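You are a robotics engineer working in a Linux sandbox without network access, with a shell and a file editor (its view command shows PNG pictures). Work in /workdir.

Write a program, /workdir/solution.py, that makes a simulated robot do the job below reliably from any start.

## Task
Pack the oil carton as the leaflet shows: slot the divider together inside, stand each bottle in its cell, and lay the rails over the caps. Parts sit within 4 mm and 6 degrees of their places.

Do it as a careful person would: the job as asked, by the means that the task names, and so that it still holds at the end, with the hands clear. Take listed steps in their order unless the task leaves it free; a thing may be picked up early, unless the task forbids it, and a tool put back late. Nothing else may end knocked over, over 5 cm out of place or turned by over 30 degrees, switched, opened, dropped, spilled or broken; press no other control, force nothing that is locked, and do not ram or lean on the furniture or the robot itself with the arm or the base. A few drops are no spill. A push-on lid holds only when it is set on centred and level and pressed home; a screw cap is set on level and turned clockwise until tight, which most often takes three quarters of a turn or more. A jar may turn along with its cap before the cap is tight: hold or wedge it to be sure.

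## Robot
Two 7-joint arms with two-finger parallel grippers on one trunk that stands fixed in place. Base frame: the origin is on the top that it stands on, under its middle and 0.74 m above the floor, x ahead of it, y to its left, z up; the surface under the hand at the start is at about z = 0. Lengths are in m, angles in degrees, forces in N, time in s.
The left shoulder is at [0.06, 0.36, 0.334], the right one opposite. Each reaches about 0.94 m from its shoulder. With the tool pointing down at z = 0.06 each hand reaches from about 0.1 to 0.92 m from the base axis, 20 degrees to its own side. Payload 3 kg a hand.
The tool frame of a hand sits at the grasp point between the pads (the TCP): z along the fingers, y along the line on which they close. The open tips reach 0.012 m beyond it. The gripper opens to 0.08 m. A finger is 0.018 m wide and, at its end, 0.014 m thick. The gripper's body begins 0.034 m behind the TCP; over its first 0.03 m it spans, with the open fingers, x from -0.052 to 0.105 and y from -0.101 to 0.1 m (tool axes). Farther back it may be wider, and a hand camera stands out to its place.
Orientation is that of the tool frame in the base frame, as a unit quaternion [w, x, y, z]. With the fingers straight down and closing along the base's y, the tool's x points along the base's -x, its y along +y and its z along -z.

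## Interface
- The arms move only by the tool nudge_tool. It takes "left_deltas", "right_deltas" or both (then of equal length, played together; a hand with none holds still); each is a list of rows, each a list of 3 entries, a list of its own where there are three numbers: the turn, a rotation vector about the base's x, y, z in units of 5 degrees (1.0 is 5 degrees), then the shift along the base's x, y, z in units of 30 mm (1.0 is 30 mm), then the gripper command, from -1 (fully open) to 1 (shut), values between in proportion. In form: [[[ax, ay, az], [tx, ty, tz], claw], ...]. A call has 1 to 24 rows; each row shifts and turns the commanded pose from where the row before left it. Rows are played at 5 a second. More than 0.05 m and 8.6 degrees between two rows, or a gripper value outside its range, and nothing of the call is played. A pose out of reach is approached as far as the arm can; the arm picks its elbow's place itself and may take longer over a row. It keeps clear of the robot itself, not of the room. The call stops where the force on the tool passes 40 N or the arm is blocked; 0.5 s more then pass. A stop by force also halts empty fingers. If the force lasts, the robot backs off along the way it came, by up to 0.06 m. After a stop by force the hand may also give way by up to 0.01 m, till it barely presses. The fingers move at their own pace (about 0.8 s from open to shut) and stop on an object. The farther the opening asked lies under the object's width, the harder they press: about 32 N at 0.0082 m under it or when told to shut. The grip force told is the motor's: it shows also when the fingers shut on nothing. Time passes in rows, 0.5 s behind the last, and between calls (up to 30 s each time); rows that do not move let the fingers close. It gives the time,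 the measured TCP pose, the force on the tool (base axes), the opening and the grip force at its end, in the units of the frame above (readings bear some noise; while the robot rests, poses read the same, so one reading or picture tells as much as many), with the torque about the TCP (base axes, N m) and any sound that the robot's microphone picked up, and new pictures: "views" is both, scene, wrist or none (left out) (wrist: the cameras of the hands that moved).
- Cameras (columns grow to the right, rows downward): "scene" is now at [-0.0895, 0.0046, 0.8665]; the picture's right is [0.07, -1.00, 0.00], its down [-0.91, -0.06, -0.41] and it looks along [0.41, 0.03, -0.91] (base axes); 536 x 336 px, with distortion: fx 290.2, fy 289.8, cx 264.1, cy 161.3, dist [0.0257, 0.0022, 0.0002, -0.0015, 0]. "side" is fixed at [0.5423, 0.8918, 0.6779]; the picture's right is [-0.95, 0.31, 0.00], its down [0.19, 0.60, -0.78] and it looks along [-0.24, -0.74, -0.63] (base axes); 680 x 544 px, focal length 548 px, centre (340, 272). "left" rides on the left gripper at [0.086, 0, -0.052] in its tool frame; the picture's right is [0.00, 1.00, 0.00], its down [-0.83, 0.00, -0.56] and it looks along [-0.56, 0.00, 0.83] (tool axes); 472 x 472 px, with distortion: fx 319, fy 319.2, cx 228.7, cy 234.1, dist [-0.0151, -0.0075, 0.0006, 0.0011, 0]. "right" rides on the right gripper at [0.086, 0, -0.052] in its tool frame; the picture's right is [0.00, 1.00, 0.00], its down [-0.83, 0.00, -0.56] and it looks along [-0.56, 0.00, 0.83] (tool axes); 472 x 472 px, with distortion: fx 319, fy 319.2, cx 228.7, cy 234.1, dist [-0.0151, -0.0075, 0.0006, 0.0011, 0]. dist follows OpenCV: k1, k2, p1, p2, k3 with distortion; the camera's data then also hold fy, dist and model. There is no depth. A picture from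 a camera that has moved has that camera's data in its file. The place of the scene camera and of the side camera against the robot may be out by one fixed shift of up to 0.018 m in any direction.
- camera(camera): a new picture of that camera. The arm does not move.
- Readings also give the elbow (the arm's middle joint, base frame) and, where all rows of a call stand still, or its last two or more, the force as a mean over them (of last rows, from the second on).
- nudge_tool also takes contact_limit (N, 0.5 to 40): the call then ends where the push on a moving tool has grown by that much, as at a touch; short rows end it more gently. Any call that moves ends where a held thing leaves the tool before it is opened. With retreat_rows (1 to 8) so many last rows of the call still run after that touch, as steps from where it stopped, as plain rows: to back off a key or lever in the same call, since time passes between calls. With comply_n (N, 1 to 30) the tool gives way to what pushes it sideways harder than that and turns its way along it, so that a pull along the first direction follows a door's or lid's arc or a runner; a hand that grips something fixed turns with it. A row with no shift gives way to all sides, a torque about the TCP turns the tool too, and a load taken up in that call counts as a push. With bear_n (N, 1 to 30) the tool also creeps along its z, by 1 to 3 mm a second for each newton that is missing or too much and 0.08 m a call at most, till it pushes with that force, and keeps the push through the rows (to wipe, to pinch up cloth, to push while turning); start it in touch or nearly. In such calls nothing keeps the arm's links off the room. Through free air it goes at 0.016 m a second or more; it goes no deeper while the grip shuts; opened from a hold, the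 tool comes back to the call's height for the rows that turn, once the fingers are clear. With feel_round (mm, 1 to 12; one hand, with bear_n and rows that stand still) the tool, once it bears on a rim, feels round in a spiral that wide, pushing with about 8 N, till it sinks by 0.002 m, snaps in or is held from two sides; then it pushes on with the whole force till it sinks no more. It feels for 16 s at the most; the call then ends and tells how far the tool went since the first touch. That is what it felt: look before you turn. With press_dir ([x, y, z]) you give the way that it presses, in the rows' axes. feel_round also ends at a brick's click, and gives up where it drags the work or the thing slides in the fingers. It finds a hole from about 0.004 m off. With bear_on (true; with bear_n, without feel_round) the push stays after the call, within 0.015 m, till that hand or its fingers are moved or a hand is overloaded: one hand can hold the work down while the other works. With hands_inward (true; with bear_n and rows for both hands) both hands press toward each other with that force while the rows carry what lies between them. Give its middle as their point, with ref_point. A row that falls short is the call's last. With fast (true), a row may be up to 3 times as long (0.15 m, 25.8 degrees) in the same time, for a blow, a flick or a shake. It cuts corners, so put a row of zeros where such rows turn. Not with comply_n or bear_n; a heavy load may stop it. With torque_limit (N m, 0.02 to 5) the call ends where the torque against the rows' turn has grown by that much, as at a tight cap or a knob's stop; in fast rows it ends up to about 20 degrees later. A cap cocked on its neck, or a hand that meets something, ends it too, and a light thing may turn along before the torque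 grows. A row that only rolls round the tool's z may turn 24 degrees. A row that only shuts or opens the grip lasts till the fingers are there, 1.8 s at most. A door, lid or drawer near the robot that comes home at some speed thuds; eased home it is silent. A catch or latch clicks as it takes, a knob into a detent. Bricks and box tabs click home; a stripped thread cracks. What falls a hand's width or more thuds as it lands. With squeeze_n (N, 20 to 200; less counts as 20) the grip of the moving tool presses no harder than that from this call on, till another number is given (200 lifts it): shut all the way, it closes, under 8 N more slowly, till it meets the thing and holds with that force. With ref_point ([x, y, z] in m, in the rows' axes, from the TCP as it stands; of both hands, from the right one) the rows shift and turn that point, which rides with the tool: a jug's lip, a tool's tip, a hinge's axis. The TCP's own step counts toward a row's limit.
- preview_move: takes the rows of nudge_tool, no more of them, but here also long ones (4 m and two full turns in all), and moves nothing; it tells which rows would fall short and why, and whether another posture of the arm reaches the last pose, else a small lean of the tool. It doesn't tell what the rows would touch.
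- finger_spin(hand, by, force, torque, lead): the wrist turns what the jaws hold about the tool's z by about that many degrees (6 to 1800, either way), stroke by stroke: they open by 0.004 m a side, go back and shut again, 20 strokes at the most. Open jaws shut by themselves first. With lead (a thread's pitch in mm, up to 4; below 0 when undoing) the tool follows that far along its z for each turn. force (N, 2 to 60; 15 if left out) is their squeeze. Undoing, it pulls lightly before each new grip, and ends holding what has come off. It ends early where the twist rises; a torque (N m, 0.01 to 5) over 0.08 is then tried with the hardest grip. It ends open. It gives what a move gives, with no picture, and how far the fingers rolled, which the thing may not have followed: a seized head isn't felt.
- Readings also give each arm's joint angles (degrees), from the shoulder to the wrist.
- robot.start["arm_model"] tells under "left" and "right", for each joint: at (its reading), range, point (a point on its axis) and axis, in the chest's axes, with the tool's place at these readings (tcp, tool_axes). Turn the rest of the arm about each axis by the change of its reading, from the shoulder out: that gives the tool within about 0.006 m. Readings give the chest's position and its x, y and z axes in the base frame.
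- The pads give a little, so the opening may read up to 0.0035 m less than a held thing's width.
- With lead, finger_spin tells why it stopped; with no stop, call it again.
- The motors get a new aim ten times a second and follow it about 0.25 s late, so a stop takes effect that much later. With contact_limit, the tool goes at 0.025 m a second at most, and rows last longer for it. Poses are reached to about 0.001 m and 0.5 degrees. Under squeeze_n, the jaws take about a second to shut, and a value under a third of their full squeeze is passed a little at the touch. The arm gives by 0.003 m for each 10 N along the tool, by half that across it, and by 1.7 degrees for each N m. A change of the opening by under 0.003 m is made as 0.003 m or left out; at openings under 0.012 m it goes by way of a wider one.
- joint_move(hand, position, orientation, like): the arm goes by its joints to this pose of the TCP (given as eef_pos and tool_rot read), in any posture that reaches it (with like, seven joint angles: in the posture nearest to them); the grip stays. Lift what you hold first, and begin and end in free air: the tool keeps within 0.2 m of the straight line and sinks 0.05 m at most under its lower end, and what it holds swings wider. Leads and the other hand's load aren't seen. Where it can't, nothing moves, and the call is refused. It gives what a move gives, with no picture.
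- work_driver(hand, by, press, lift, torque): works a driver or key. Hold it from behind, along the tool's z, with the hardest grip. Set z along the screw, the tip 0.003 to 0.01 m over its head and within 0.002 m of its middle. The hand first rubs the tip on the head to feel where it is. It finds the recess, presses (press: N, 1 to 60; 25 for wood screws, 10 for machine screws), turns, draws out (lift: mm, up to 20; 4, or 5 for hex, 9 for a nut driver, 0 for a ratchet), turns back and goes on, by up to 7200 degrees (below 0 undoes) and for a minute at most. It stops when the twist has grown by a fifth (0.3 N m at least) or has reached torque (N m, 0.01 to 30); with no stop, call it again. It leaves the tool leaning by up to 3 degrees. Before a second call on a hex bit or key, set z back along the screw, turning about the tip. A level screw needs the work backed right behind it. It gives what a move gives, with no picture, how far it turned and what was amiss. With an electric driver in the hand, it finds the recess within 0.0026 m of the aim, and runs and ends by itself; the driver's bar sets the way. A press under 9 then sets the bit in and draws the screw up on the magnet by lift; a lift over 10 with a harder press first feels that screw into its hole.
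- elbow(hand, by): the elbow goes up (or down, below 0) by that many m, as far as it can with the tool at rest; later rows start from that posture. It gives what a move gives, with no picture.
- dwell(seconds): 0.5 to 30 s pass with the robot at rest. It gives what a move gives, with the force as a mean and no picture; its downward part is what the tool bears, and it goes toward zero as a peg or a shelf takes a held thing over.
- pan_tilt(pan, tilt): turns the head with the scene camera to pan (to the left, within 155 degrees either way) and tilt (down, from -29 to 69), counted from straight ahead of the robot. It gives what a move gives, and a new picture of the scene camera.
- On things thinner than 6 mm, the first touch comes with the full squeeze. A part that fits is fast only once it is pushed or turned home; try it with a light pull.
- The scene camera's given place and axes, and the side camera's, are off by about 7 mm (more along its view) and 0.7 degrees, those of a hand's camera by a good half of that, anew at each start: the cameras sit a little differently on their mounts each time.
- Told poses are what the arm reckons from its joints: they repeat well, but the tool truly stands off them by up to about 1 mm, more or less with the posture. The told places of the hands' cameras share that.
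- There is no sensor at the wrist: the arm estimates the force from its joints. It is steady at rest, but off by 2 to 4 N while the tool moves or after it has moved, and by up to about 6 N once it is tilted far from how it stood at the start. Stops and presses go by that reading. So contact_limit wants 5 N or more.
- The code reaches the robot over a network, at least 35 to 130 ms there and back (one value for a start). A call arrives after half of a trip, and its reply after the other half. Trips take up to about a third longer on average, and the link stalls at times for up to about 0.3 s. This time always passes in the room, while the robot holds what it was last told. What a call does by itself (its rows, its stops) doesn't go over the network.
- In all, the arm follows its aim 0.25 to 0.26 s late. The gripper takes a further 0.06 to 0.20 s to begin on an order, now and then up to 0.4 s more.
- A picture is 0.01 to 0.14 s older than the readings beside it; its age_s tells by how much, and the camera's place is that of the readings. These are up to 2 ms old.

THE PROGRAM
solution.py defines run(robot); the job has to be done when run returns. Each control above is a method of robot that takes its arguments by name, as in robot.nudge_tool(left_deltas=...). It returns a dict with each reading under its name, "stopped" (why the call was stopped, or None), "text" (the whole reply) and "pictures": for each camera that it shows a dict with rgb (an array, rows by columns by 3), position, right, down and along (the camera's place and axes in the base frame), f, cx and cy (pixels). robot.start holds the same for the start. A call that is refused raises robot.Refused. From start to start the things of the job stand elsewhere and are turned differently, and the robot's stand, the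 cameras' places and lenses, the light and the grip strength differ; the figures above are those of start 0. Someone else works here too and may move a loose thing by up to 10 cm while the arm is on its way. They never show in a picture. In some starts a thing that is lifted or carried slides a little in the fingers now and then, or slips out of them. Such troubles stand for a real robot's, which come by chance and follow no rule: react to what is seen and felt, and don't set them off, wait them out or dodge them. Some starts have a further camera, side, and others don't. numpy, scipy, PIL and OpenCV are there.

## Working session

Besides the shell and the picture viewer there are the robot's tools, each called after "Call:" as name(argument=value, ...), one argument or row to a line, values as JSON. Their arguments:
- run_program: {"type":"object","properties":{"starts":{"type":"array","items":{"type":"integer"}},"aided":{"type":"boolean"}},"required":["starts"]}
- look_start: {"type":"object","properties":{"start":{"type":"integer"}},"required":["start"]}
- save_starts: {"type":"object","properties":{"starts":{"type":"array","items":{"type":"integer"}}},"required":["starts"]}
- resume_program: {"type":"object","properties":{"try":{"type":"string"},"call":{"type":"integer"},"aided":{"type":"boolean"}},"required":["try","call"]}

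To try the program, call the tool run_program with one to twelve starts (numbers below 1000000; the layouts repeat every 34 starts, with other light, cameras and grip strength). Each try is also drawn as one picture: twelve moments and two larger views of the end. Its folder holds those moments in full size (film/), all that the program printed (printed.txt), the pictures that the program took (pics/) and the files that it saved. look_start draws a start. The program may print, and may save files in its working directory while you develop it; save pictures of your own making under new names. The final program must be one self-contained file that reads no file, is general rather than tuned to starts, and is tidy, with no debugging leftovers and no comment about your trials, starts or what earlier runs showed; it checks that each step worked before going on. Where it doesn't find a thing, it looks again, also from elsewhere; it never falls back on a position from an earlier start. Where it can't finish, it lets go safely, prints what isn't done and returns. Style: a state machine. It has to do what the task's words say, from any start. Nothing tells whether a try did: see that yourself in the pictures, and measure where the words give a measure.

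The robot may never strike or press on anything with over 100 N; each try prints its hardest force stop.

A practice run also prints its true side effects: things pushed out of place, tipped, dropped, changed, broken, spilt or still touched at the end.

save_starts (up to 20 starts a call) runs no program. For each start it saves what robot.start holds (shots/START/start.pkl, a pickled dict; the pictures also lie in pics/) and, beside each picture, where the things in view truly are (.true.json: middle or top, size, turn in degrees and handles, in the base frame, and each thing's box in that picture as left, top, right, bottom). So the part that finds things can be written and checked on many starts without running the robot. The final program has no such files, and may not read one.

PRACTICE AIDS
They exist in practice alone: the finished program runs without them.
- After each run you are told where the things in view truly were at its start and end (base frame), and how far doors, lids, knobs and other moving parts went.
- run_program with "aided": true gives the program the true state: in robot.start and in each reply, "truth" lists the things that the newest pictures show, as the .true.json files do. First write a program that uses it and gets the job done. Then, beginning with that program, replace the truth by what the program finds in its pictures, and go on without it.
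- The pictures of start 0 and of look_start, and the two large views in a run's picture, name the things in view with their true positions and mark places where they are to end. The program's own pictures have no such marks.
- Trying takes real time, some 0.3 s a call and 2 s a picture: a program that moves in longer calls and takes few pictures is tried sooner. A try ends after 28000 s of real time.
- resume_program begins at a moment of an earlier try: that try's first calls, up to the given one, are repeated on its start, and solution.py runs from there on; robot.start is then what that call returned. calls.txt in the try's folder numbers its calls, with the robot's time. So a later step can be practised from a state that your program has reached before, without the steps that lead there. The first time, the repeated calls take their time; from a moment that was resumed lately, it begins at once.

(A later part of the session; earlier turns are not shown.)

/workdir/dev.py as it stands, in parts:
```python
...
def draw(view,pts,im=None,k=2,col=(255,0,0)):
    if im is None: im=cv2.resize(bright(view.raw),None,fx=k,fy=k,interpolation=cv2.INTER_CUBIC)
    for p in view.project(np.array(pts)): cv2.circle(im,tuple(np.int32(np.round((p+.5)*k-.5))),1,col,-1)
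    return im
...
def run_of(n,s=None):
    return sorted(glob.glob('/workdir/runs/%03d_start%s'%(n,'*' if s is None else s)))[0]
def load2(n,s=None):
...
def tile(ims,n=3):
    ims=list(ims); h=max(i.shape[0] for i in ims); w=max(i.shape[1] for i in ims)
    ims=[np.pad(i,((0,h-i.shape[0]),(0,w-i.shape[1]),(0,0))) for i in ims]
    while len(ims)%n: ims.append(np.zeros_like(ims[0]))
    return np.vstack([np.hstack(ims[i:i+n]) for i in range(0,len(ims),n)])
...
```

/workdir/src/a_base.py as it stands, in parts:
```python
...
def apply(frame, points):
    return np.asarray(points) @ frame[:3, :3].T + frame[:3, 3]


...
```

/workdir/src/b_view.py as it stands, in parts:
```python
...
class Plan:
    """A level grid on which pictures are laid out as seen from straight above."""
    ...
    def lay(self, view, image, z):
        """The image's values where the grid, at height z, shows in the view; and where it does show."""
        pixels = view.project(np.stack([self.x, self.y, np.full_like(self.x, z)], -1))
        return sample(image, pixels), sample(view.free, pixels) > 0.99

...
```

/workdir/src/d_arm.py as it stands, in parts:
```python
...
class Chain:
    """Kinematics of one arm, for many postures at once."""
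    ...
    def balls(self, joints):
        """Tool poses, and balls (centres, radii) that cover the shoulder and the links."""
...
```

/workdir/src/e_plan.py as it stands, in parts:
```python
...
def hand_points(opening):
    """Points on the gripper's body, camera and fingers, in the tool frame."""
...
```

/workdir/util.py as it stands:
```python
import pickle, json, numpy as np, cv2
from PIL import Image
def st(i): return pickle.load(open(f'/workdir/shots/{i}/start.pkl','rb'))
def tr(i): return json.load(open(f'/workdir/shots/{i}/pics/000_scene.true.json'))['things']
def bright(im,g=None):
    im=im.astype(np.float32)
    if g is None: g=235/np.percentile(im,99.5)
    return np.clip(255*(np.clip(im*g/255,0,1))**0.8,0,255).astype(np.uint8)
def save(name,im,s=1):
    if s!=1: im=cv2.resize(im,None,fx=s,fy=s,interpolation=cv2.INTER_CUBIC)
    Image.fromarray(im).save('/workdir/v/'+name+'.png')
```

View /workdir/runs/012_start113/film.png

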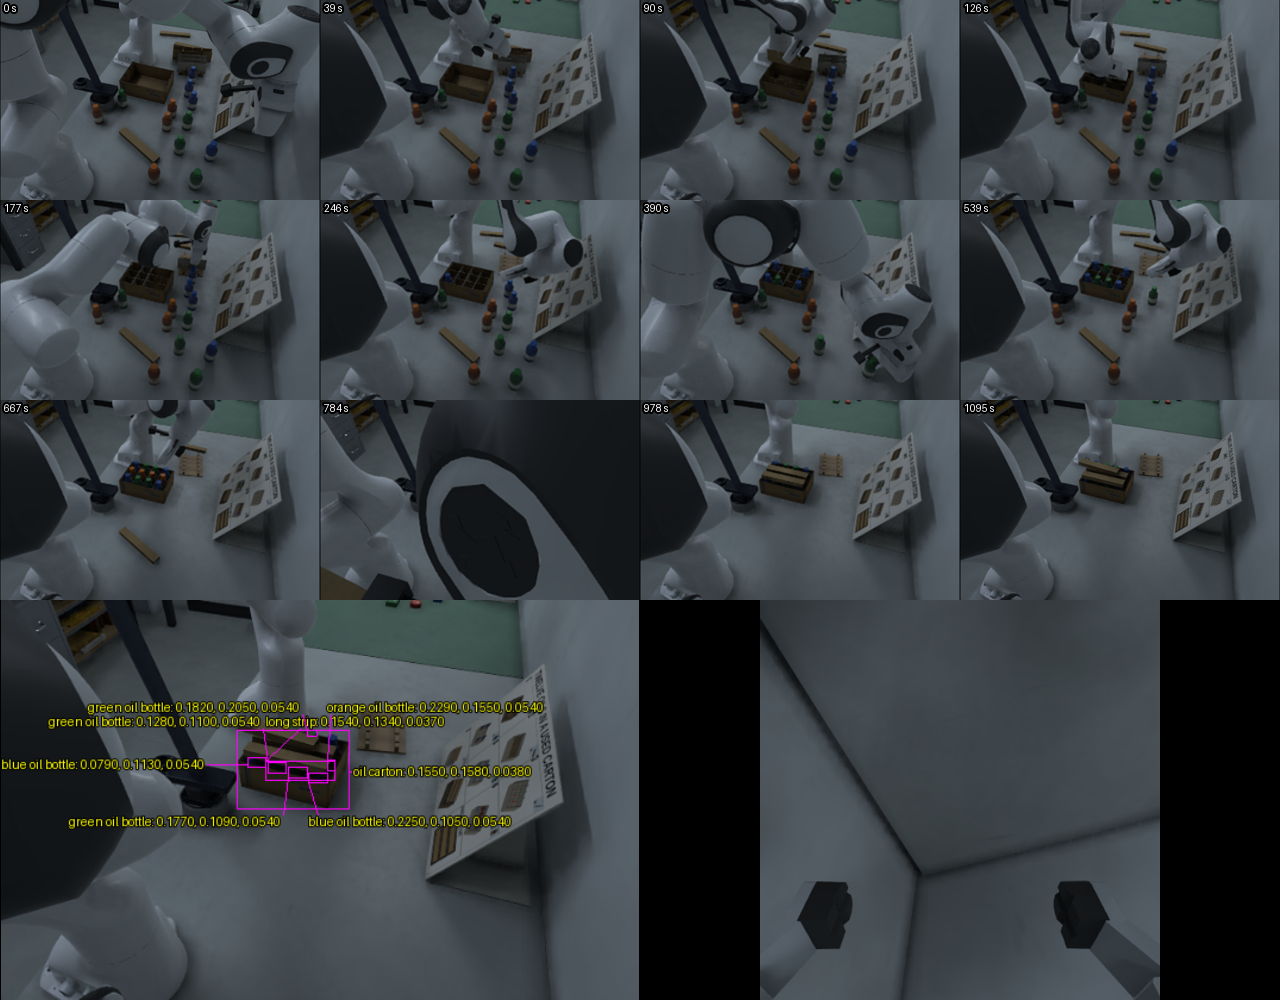

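```bash
cd /workdir && cat > t.py <<'E'
from dev import *
V,D=load2(12,113)
ch=Chain(st(11),'right')
for c,n,k,r in D['log']:
    if 116<=c<=120 and n=='joint_move':
        q=np.array(r['right_joint angles']); T,C,R=ch.balls(q); P=apply(T[0],hand_points(0.08))
        print(c,'hand max',P.max(0),P[P[:,0].argmax()],'balls',(C[0][:,0]+R).max().round(3),C[0][(C[0][:,0]+R).argmax()],'top',(C[0][:,2]+R).max().round(3),[v for a,v in r.items() if a.startswith('stopped (')], r['right_ft_force'], r['right_ft_torque'])
print(T[0]); print(D['keep']['scene'][0]['leaflet'])
ims=[]
for i in (1,2,3,4):
    v=V[i]; im=draw(v,[(x,y,0) for x in (0.70,0.72,0.74) for y in np.arange(-0.8,0.8,0.01)],k=1); ims.append(im)
for f in ('scene','side','right','left'):
    g=glob.glob(run_of(12,113)+'/pics/000_%s.png'%f)
    if g: ims.append(cv2.resize(bright(np.array(Image.open(g[0]).convert('RGB'))),(472,380)))
save('a',tile(ims,4))
E
python t.py; ls runs/012_start113/pics | head -5; grep -A3 "^116" runs/012_start113/calls.txt | cut -c1-300
```

```text
116 hand max [ 0.7  -0.13  0.55] [ 0.7  -0.22  0.51] balls 0.702 [ 0.65 -0.21  0.68] top 0.765 ['the force on the tool passed its limit at 40 N (the readings are from after the stop); the commanded pose is now the measured one'] [0.0, 0.1, 1.1] [-0.08, -0.08, -0.16]
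117 hand max [ 0.7  -0.11  0.54] [ 0.7  -0.21  0.51] balls 0.698 [ 0.65 -0.2   0.68] top 0.764 ['the force on the tool passed its limit at 46 N (the readings are from after the stop); the commanded pose is now the measured one'] [0.8, 0.1, 0.0] [-0.1, 0.04, -0.1]
118 hand max [ 0.7  -0.1   0.54] [ 0.7  -0.19  0.47] balls 0.696 [ 0.65 -0.2   0.58] top 0.762 ['the force on the tool passed its limit at 40 N (the readings are from after the stop); the commanded pose is now the measured one'] [-5.8, 0.2, 0.4] [-0.17, -0.47, 0.01]
119 hand max [ 0.7  -0.09  0.54] [ 0.7  -0.18  0.47] balls 0.695 [ 0.64 -0.19  0.58] top 0.761 ['the force on the tool passed its limit at 40 N (the readings are from after the stop); the commanded pose is now the measured one'] [-1.5, 1.1, 0.5] [-0.23, -0.24, -0.13]
120 hand max [ 0.7  -0.07  0.53] [ 0.7  -0.16  0.47] balls 0.693 [ 0.64 -0.17  0.57] top 0.759 ['the force on the tool passed its limit at 40 N (the readings are from after the stop); the commanded pose is now the measured one'] [-1.7, 0.7, 1.0] [-0.24, -0.07, -0.03]
[[-0.99  0.13  0.03  0.65]
 [ 0.13  0.99 -0.05 -0.17]
 [-0.03 -0.05 -1.    0.42]
 [ 0.    0.    0.    1.  ]]
[0.49 0.15]
000_left.json
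000_left.png
000_right.json
000_right.png
000_scene.json
116 161.6 s joint_move
117 162.8 s joint_move
118 164.4 s joint_move
119 166.1 s joint_move
```

View /workdir/v/a.png

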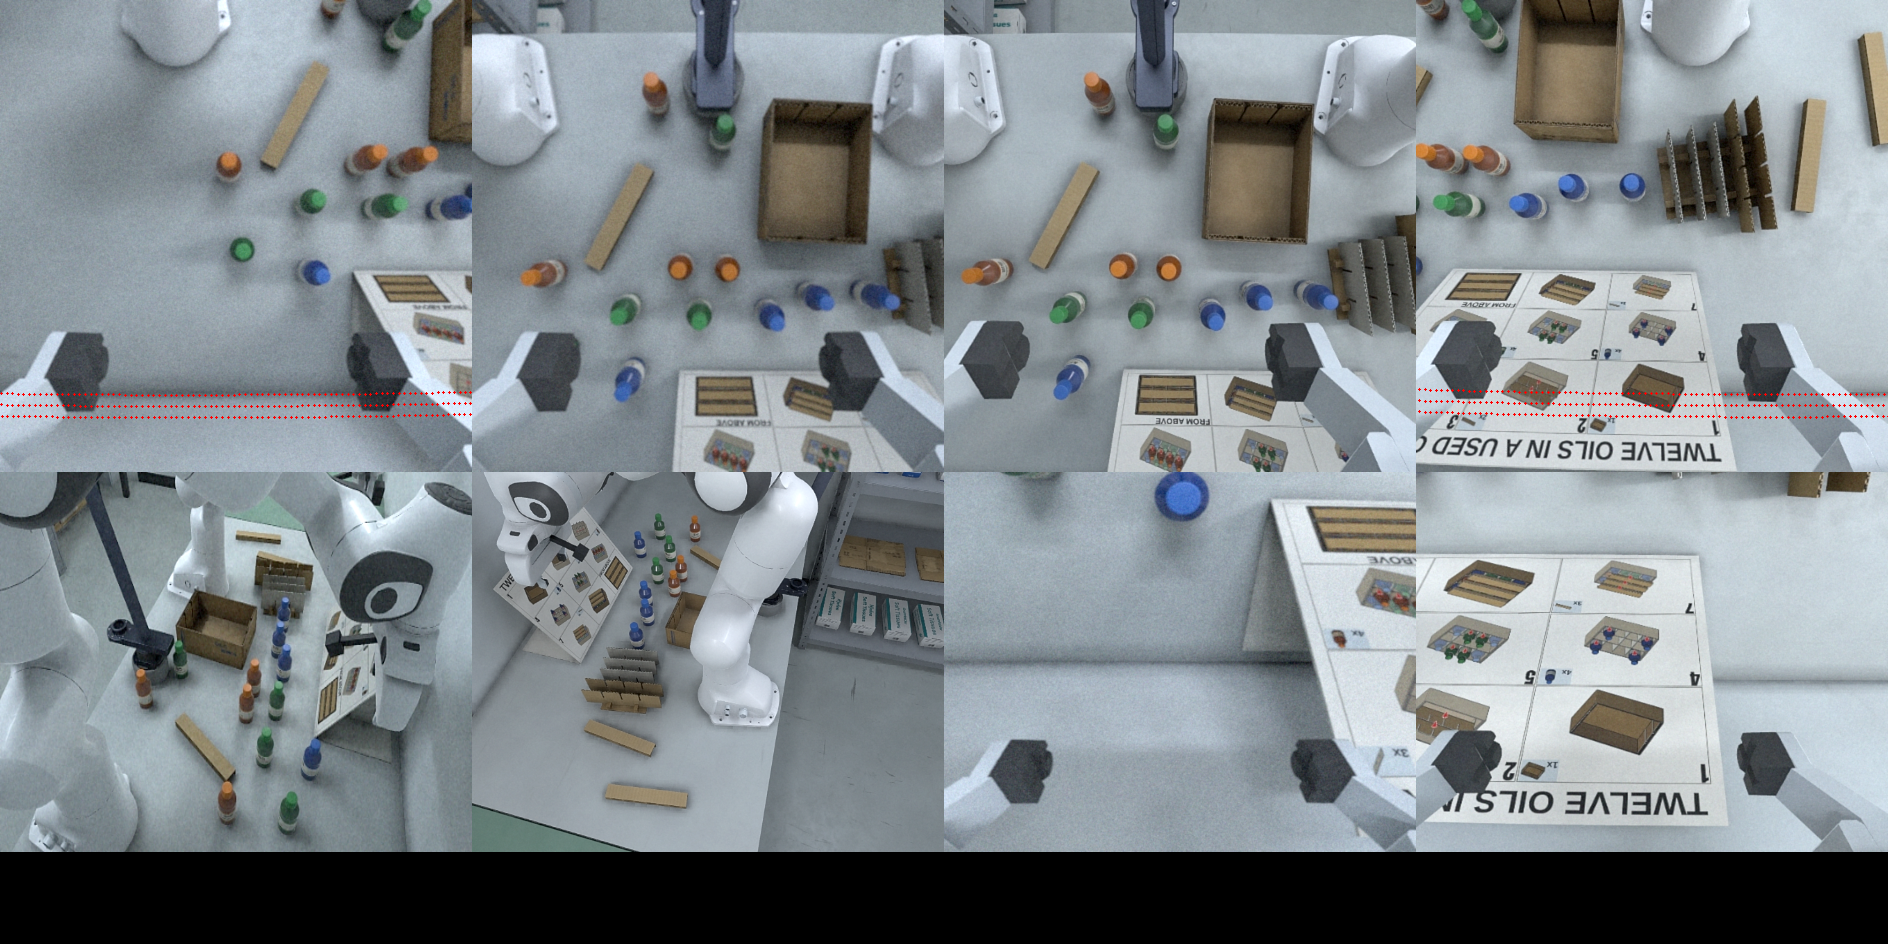

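```bash
cd /workdir && cat > t.py <<'E'
from dev import *
for n,s in [(12,s) for s in (103,108,110,113,115,116,117,118,119,120,121,122)]+[(11,3),(11,12),(9,0),(9,4),(9,5),(9,7),(9,9),(9,10)]:
    V,D=load2(n,s); lf=D['keep']['scene'][0]['leaflet']
    plan=Plan((0.62,-0.7),(0.80,0.7),0.002); tot=cnt=0
    for i in range(6):
        val,sh=plan.lay(V[i],V[i].log_light,0); sh&=np.abs(plan.y-lf[1])>0.3
        d=val[:,4:]-val[:,:-4]; ok=sh[:,4:]&sh[:,:-4]
        tot=tot+(np.clip(d,-.2,.2)*ok).sum(0); cnt=cnt+ok.sum(0)
    g=tot/(cnt+20); x=plan.x[0,2:-2]
    print(s,lf,'rise at %.3f (%.2f) fall at %.3f (%.2f)'%(x[g.argmax()],g.max(),x[g.argmin()],g.min()),'diff %.3f'%(x[g.argmax()]-lf[0]))
E
python t.py
```

```text
103 [0.53 0.07] rise at 0.752 (0.18) fall at 0.738 (-0.12) diff 0.227
108 [0.53 0.02] rise at 0.754 (0.19) fall at 0.744 (-0.11) diff 0.224
110 [0.51 0.02] rise at 0.754 (0.18) fall at 0.744 (-0.16) diff 0.249
113 [0.49 0.15] rise at 0.704 (0.19) fall at 0.692 (-0.15) diff 0.219
115 [0.47 0.21] rise at 0.702 (0.19) fall at 0.692 (-0.16) diff 0.237
116 [0.47 0.14] rise at 0.706 (0.19) fall at 0.694 (-0.15) diff 0.236
117 [0.49 0.12] rise at 0.702 (0.19) fall at 0.692 (-0.15) diff 0.217
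118 [0.51 0.03] rise at 0.750 (0.13) fall at 0.738 (-0.08) diff 0.240
119 [0.54 0.06] rise at 0.752 (0.18) fall at 0.742 (-0.15) diff 0.212
120 [0.52 0.08] rise at 0.754 (0.18) fall at 0.742 (-0.16) diff 0.239
121 [0.54 0.05] rise at 0.754 (0.18) fall at 0.742 (-0.15) diff 0.219
122 [0.49 0.14] rise at 0.702 (0.19) fall at 0.692 (-0.14) diff 0.212
3 [0.53 0.05] rise at 0.754 (0.18) fall at 0.744 (-0.11) diff 0.224
12 [0.49 0.16] rise at 0.702 (0.19) fall at 0.692 (-0.14) diff 0.217
0 [0.53 0.09] rise at 0.752 (0.18) fall at 0.742 (-0.13) diff 0.227
4 [0.52 0.04] rise at 0.752 (0.18) fall at 0.740 (-0.12) diff 0.232
5 [0.51 0.09] rise at 0.756 (0.18) fall at 0.746 (-0.14) diff 0.246
7 [0.53 0.  ] rise at 0.756 (0.18) fall at 0.744 (-0.11) diff 0.226
9 [0.52 0.12] rise at 0.754 (0.18) fall at 0.744 (-0.13) diff 0.234
10 [0.53 0.09] rise at 0.756 (0.18) fall at 0.742 (-0.12) diff 0.226
```

```bash
cd /workdir && python - <<'E'
import glob,re
A=(0.015, 0.035, 0.055, 0.075, -0.02, -0.05, -0.075); T=(10,0,20,30,-12)
for f in sorted(glob.glob('runs/012_*/out.txt')):
    out=[]; on=False
    for l in open(f):
        w=l.split()
        if w[2:3]==['plan']:
            on=w[3]=='rail'
            if on: h=int(w[7]); out.append('| %s a%.0f t%d c%s:'%(w[1],A[h%7]*1000,T[h//7],w[5])); n=0
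        elif on and w[2]=='held' and n<3: n+=1; out.append('%.1f'%[float(x) for x in re.findall(r'-?\d+\.\d*',l)][5])
    print(f[14:17],' '.join(out))
E
grep -v "so far" runs/012_start108/out.txt | sed -n '/ v11[5-9] /p;/ v13[6-8] /p' | grep -v shifts | cut -c1-170
```

```text
103 | v115 a15 t20 c6.3: 0.0 0.0 | v121 a15 t30 c8.0: 0.0 0.0 | v127 a55 t30 c12.1: 0.0 0.9
108 | v100 a15 t10 c3.9: 0.1 0.1 | v106 a55 t0 c8.2: 0.0 0.0 | v112 a15 t30 c10.5: 0.0 0.0 | v118 a-20 t30 c11.4: | v125 a-20 t30 c10.1: 0.0 -4.5 -7.0
110 | v100 a15 t10 c3.7: 0.3 0.0 | v106 a15 t20 c5.4: 0.0 0.0 | v112 a15 t30 c7.3: 0.0 0.0 0.0
113 | v126 a-50 t30 c9.0: 0.0 0.0 | v132 a15 t30 c10.0: 0.0 0.0 | v138 a15 t10 c9.6: 5.5 | v142 a-75 t0 c9.0: 0.0 -0.4 -0.9 | v194 a-75 t0 c8.6: -0.1 -4.7 -4.7
115 | v121 a-50 t20 c7.9: | v132 a-50 t20 c8.0: 0.0 0.0 | v138 a15 t10 c7.8: 0.0 0.0 0.0 | v169 a-20 t30 c10.8: 0.0 0.0 0.0 | v221 a-20 t30 c10.1: 0.0 0.0 0.0
116 | v105 a15 t30 c6.1: 0.0 0.0 | v111 a15 t10 c7.4: 0.0 0.0 | v117 a-50 t20 c9.8: 0.0 0.0 0.2
117 | v133 a15 t20 c4.6: 0.0 0.0 | v139 a15 t20 c6.6: 0.0 0.2 | v145 a-20 t20 c10.3: -13.2 -17.6 -20.5 | v191 a-20 t20 c9.4: 0.0 0.0 | v197 a75 t10 c9.3: 0.0 0.0 | v203 a-20 t20 c10.1: -1.8 -1.8 -7.1
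118 | v117 a15 t10 c3.3: 0.0 -0.3 | v123 a15 t0 c6.5: 0.0 0.0 | v129 a15 t30 c8.6: 0.0 0.0 0.0
119 | v104 a15 t10 c3.9: 0.3 0.0 | v110 a15 t10 c6.0: 0.0 0.0 | v116 a15 t10 c6.5: 0.0 -0.2
120 | v100 a15 t10 c5.1: 0.0 0.0 | v106 a15 t30 c8.0: 0.0 0.3 | v112 a-50 t20 c10.4: -28.0 -29.1 -29.1
121 | v104 a15 t10 c3.1: 0.0 0.0 | v110 a15 t10 c4.5: 0.0 0.0 | v116 a15 t30 c7.3: 0.0 0.0 0.0
122 | v108 a15 t20 c5.5: 0.0 -0.1 | v114 a55 t10 c8.1: 0.2 0.0 | v120 a-75 t10 c10.8: | v128 a15 t30 c10.0: 0.0 0.0 0.0 | v142 a-75 t30 c13.6: 0.1 0.0 0.2
#434 v115 -- INSERT
#435 v116 held 0.58 [0. 0. 0.] [0. 0. 0.] 28.8
#435 v116 carton False [-0.65 -0.19  0.04] 1.0 [-0.81 -0.25  0.26] 1.0 [ 5.78 19.15  0.36]
#437 v117 overlook (array([-90.2 , -26.48,  -0.04]), np.float64(0.56))
#437 v117 -- PUT_BACK
#439 v117 -- SET_DOWN
#440 v118 held 0.59 [0. 0. 0.] [0. 0. 0.] 28.8
#445 v118 -- CHOOSE
#445 v118 plan rail left 11.4 hold 25 [274.57 498.29] [-17. -18.  -2. 162. -20.  62. -22.] slot
#448 v119 sight rail 0.45 [-1.97  0.34  0.  ] [ 0.    0.   -0.15]
#449 v119 -- SURVEY
#492 v136 find_carton (array([201.64,  16.14,  16.71]), np.float64(0.89))
#492 v136 -- LOCATE
#492 v136 survey [201.64  16.14  16.71] [404.86 238.2   -2.5 ] [0.53 0.02] 
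#494 v136 -- INSERT
#495 v137 held 0.97 [ 1.54 -0.09 -4.  ] [ 0.02 -4.53  0.13] 28.2
#495 v137 carton False [0.02 0.   0.  ] 0.0 [0.8  0.24 0.16] 1.0 [ 6.75 19.17  5.92]
#497 v138 overlook None
#497 v138 -- SURVEY
```

```bash
cd /workdir && wc -l src/*.py
```

```text
  126 src/a_base.py
  302 src/b_view.py
  344 src/c_find.py
  176 src/d_arm.py
  159 src/e_plan.py
  291 src/f_scene.py
  157 src/g_crew.py
  377 src/h_job.py
 1932 total
```

```bash
cd /workdir && cat src/a_base.py src/e_plan.py
```

```text
"""Packs the oil carton: two long strips, three short strips, twelve bottles, three rails.

Everything is found and measured with the two wrist cameras. Lengths are in metres and
angles in degrees. A "spot" is (x, y, yaw) on the table; a "pose" is a 4 x 4 matrix.
"""
import copy
import itertools
from dataclasses import dataclass, field
from enum import Enum, auto
from functools import cached_property

import cv2
import numpy as np
from scipy.ndimage import gaussian_filter1d
from scipy.sparse.csgraph import dijkstra
from scipy.spatial.transform import Rotation

# ---------------------------------------------------------------- the parts

CARTON = np.array([0.2126, 0.1516, 0.076])
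CARTON_WALL = 0.003
CARTON_FLOOR = 0.006
CELL_PITCH = 0.049
STRIP_LENGTH = {"long": 0.205, "short": 0.144}
STRIP_HEIGHT = 0.062
STRIP_THICKNESS = 0.003
FLUTE_PITCH = {"long": 0.00777, "short": 0.007655}
FLUTE_CREST = np.array([0.0, -0.00075])
FLUTE_STEP = 0.0005
TOP_SLOTS = {"long": (-CELL_PITCH, 0.0, CELL_PITCH), "short": ()}
RACK_ORDER = ("short", "short", "short", "long", "long")
RACK = np.array([0.128, 0.19, 0.02])
RACK_PITCH = 0.035
RACK_TOP = 0.070
RAIL = np.array([0.190, 0.031, 0.0173])
RAIL_WALL = 0.003
BOTTLE_HEIGHT, BOTTLE_RADIUS, BOTTLE_SHOULDER = 0.095, 0.020, 0.059
CAP_HEIGHT, CAP_RADIUS = 0.020, 0.011
LABEL = (0.0185, 0.0427)
COLOURS = ("blue", "green", "orange")
LEAFLET = np.array([0.315, 0.42])
LEAFLET_LEAN = 60.0
TABLE = ((-0.12, -0.90), (0.74, 0.90))

# Weights on white-balanced RGB that give about 1 on the named surface and 0 on the table.
TINTS = {
    "blue": (-1.2, 0.0, 1.2),
    "green": (-1.1, 2.2, -1.1),
    "orange": (0.87, 0.0, -0.87),
    "card": (2.2, 0.0, -2.2),
}

# ---------------------------------------------------------------- the robot

HANDS = ("left", "right")
FULL_OPENING = 0.08
PAD_GIVE = 0.0006
CAMERA_PLACE = np.array([0.0864, 0.0, -0.052])
CAMERA_PITCH = 34.25
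MOUNT_SPREAD = (0.004, 0.004, 0.004, 0.3, 0.3, 0.3)
UP = np.array([0.0, 0.0, 1.0])


# ---------------------------------------------------------------- geometry

def turn(vector):
    """Rotation matrix of a rotation vector in degrees."""
    return Rotation.from_rotvec(vector, degrees=True).as_matrix()


def turn_vector(matrix):
    return Rotation.from_matrix(matrix).as_rotvec(degrees=True)


def pose(place=(0, 0, 0), axes=None):
    result = np.eye(4)
    result[:3, 3] = place
    if axes is not None:
        result[:3, :3] = axes
    return result


def spot_pose(spot, z=0.0):
    c, s = np.cos(np.radians(spot[2])), np.sin(np.radians(spot[2]))
    return np.array([[c, -s, 0, spot[0]], [s, c, 0, spot[1]], [0, 0, 1, z], [0, 0, 0, 1.0]])


def pose_spot(frame):
    return np.array([frame[0, 3], frame[1, 3], np.degrees(np.arctan2(frame[1, 0], frame[0, 0]))])


def tool_pose(place, yaw=0.0, tilt=0.0):
    """Fingers down, camera towards the robot; tilt swings the camera's view towards the vertical."""
    return pose(place, turn([0, 0, yaw]) @ turn([0, tilt, 0]) @ np.diag([-1.0, 1.0, -1.0]))


def shifted(frame, by):
    return pose(frame[:3, 3] + by, frame[:3, :3])


def inverse(frame):
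    return pose(-frame[:3, :3].T @ frame[:3, 3], frame[:3, :3].T)


def apply(frame, points):
    return np.asarray(points) @ frame[:3, :3].T + frame[:3, 3]


def wrap(angle, period=360.0):
    return (angle + period / 2) % period - period / 2


def unit(vectors):
    return vectors / np.maximum(np.linalg.norm(vectors, axis=-1, keepdims=True), 1e-12)


def lattice(*values):
    return np.array(list(itertools.product(*values)), float)


def camera_mount(error):
    """Pose of a wrist camera in its tool frame, given its shift and turn from the drawing."""
    c, s = np.cos(np.radians(CAMERA_PITCH)), np.sin(np.radians(CAMERA_PITCH))
    drawn = np.array([[0, 1, 0], [-c, 0, -s], [-s, 0, c]]).T
    return pose(CAMERA_PLACE + error[:3], turn(error[3:]) @ drawn)


# ---------------------------------------------------------------- keeping clear

@dataclass
class Block:
    """A box about the origin of a frame, or a cylinder round its z if rounded."""
    frame: np.ndarray
    size: tuple
    rounded: bool = False
    margin: float = 0.003

    def distance(self, points):
        x, y, z = np.abs(apply(inverse(self.frame), points)).T
        half = np.array(self.size) / 2
        gaps = np.stack([np.hypot(x, y) - half[0], z - half[2]] if self.rounded else [x - half[0], y - half[1], z - half[2]])
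        return np.linalg.norm(np.maximum(gaps, 0), axis=0) + np.minimum(gaps.max(0), 0) - self.margin

    def bounds(self):
        reach = np.abs(self.frame[:3, :3]) @ self.size / 2
        return self.frame[:3, 3] - reach, self.frame[:3, 3] + reach


def standing(frame, size, at=(0, 0, 0), **options):
    """A block that stands on the point at of a frame."""
    return Block(frame @ pose(np.add(at, (0, 0, size[2] / 2))), size, **options)


def hand_points(opening):
    """Points on the gripper's body, camera and fingers, in the tool frame."""
    across = np.linspace(-0.1, 0.1, 15)
    return np.vstack([lattice((-0.021, 0, 0.021), across, (-0.034,)),
                      lattice((-0.026, 0.026), across[::2], (-0.07, -0.105)),
                      lattice((-0.04, -0.053), (-0.018, 0, 0.018), (-0.044, -0.082)),
                      lattice((0.06, 0.08, 0.1), (-0.019, 0, 0.019), (-0.044,)),
                      lattice((0.113,), (-0.019, 0, 0.019), (-0.06, -0.08)),
                      *(hull for side in (-1, 1) for hull in finger_hulls(opening, side))])


FIXED_BLOCKS = [
    Block(pose((0.3, 0, -0.05)), (1.4, 2.4, 0.1), margin=-0.004),
    Block(pose((0.82, 0, 0.5)), (0.2, 2.4, 1.2), margin=0.0),
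    Block(pose((-0.42, 0, 0.5)), (0.2, 2.4, 1.2)),
    standing(pose(), (0.1, 0.1, 0.05), rounded=True, margin=0.008),
    standing(pose((-0.018, 0, 0)), (0.165, 0.058, 0.083), margin=0.008),
    standing(pose((0, 0, 0.08), turn([0, -6.5, 0])), (0.036, 0.036, 0.85), rounded=True, margin=0.02),
] + [block for y in (-0.36, 0.36) for block in (
    standing(pose((0.06, y, 0)), (0.135, 0.135, 0.3), rounded=True, margin=0.012),
    standing(pose((0.02, y, 0)), (0.23, 0.19, 0.025), margin=0.005),
    standing(pose((0.02, y, 0)), (0.22, 0.15, 0.1), margin=0.005))]

ROOMY = 0.03


class Space:
    """Tells how much room one arm has among the blocks and beside the other arm."""

    def __init__(self, arm, other_chain, other_joints, blocks):
        self.arm, self.blocks = arm, FIXED_BLOCKS + blocks
        tools, centres, radii = other_chain.balls(other_joints)
        hand = apply(tools[0], [(0, -0.06, -0.06), (0, 0.06, -0.06), (0.07, 0, -0.06), (0, 0, -0.02)])
        self.other = np.vstack([centres[0], hand]), np.r_[radii, [0.06] * len(hand)] + 0.035

    def room(self, joints, carried):
        """Smallest gap in each posture, up to ROOMY, with the given points fixed to the tool."""
        tools, centres, radii = self.arm.chain.balls(joints)
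        hand = carried @ tools[:, :3, :3].swapaxes(1, 2) + tools[:, None, :3, 3]
        points = np.concatenate([hand, centres[:, 5:]], 1)
        sizes = np.r_[np.zeros(len(carried)), radii[5:]]
        low, high = points - sizes[:, None] - 0.05, points + sizes[:, None] + 0.05
        lowest, highest = low.min(1), high.max(1)
        gaps = np.full(points.shape[:2], ROOMY)
        for block in self.blocks:
            first, last = block.bounds()
            rows = np.flatnonzero(((lowest < last) & (highest > first)).all(1))
            i, j = np.nonzero(((low[rows] < last) & (high[rows] > first)).all(2))
            gaps[rows[i], j] = np.minimum(gaps[rows[i], j], block.distance(points[rows[i], j]) - sizes[j])
        gaps = gaps.min(1)
        for centre, radius in zip(*self.other):
            rows = np.flatnonzero(((lowest < centre + radius) & (highest > centre - radius)).all(1))
            gaps[rows] = np.minimum(gaps[rows], (np.linalg.norm(points[rows] - centre, axis=2) - sizes).min(1) - radius)
        outer = np.r_[:len(carried), len(carried) + 6:len(sizes)]
        for k in (0, 1):
            own = np.linalg.norm(points[:, outer] - centres[:, k, None], axis=2) - sizes[outer] - radii[k]
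            gaps = np.minimum(gaps, own.min(1))
        return gaps

    def cost(self, joints, carried):
        """Cost of postures; infinite where they would touch something or are like one that the robot refused."""
        room = self.room(joints, carried)
        for posture in self.arm.barred:
            room[(np.abs(joints - posture) < (8, 8, 8, 8, 12, 12, 25)).all(1)] = 0
        return np.where(room > 0, self.arm.chain.strain(joints) + 3 * np.exp(-np.maximum(room, 0) / 0.005), np.inf)

    def rate(self, stops, carried, swings=(0.0,)):
        """Costs of going through rows of poses, and the postures at the last of them."""
        best, postures = np.full(len(stops[0]), np.inf), np.zeros((len(stops[0]), 7))
        for swing in swings:
            total, joints = np.zeros(len(best)), None
            for goals, points in zip(stops, carried):
                alive = np.flatnonzero(np.isfinite(total))
                if not len(alive):
                    break
                solved, reached = self.arm.chain.solve(goals[alive], None if joints is None else joints[alive], swing)
                joints = np.zeros_like(postures)
                joints[alive] = solved
                total[alive[~reached]] = np.inf
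                if reached.any():
                    total[alive[reached]] += self.cost(solved[reached], points)
            better = total < best
            best[better], postures[better] = total[better], joints[better]
        return best, postures

    def stations(self, goal, carried):
        """Postures with plenty of room, above and beside the present one, the goal and the middle between them."""
        seeds = np.repeat(np.linspace(self.arm.joints, goal, 3), 18, axis=0)
        tools = self.arm.chain.forward(seeds)[0]
        out = tools[:, :2, 3] - self.arm.chain.shoulder[:2]
        easy = self.arm.chain.shoulder[:2] + unit(out) * np.clip(np.linalg.norm(out, axis=1, keepdims=True), 0.36, 0.55)
        easy[:, 0] = np.clip(easy[:, 0], 0.2, 0.48)
        tools[:, :2, 3] += np.tile([(0, 0), (0.12, 0), (-0.12, 0), (0, 0.12), (0, -0.12), (0, 0)], (9, 1))
        tools[5::6, :2, 3] = easy[5::6]
        tools[:, 2, 3] = np.maximum(tools[:, 2, 3] + 0.02, np.tile(np.repeat((0.0, 0.29, 0.39), 6), 3))
        joints, reached = self.arm.chain.solve(tools, seeds)
        return joints[reached & np.isfinite(self.cost(joints, carried)) & (self.room(joints, carried) > 0.012)]

    def leg_room(self, start, goal, carried):
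        """Room along the straight way in joint space, less where joint_move would not take that way."""
        joints = np.linspace(start, goal, int(np.abs(goal - start).max() / 2.5) + 3)
        places = self.arm.chain.forward(joints)[0][:, :3, 3]
        way = unit(places[-1] - places[0])
        stray = np.linalg.norm(np.cross(places - places[0], way), axis=1).max()
        sink = places[[0, -1], 2].min() - places[:, 2].min()
        room = self.room(joints, carried)
        steps = np.arange(len(joints))
        allowed = np.minimum(0.008, np.minimum(room[0] + 0.001 * (steps - 2), room[-1] + 0.001 * (steps[::-1] - 2)))
        return min((room - allowed).min(), 0.18 - stray, 0.04 - sink)

    def route(self, goal, carried):
        """Postures to go through to the goal, or None where no way is clear."""
        if self.leg_room(self.arm.joints, goal, carried) >= 0:
            return [goal]
        nodes = np.vstack([self.arm.joints, goal, self.stations(goal, carried)])
        lengths = np.abs(nodes[:, None] - nodes).max(-1) + 25
        clear = set()
        for _ in range(250):
            distances, before = dijkstra(lengths, indices=1, return_predecessors=True)
            if np.isinf(distances[0]):
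                break
            way = [0]
            while way[-1] != 1:
                way.append(before[way[-1]])
            for leg in zip(way, way[1:]):
                if leg not in clear and self.leg_room(*nodes[list(leg)], carried) < 0:
                    lengths[leg] = lengths[leg[::-1]] = np.inf
                    break
                clear.add(leg)
            else:
                return list(nodes[way[1:]])
        return None
```

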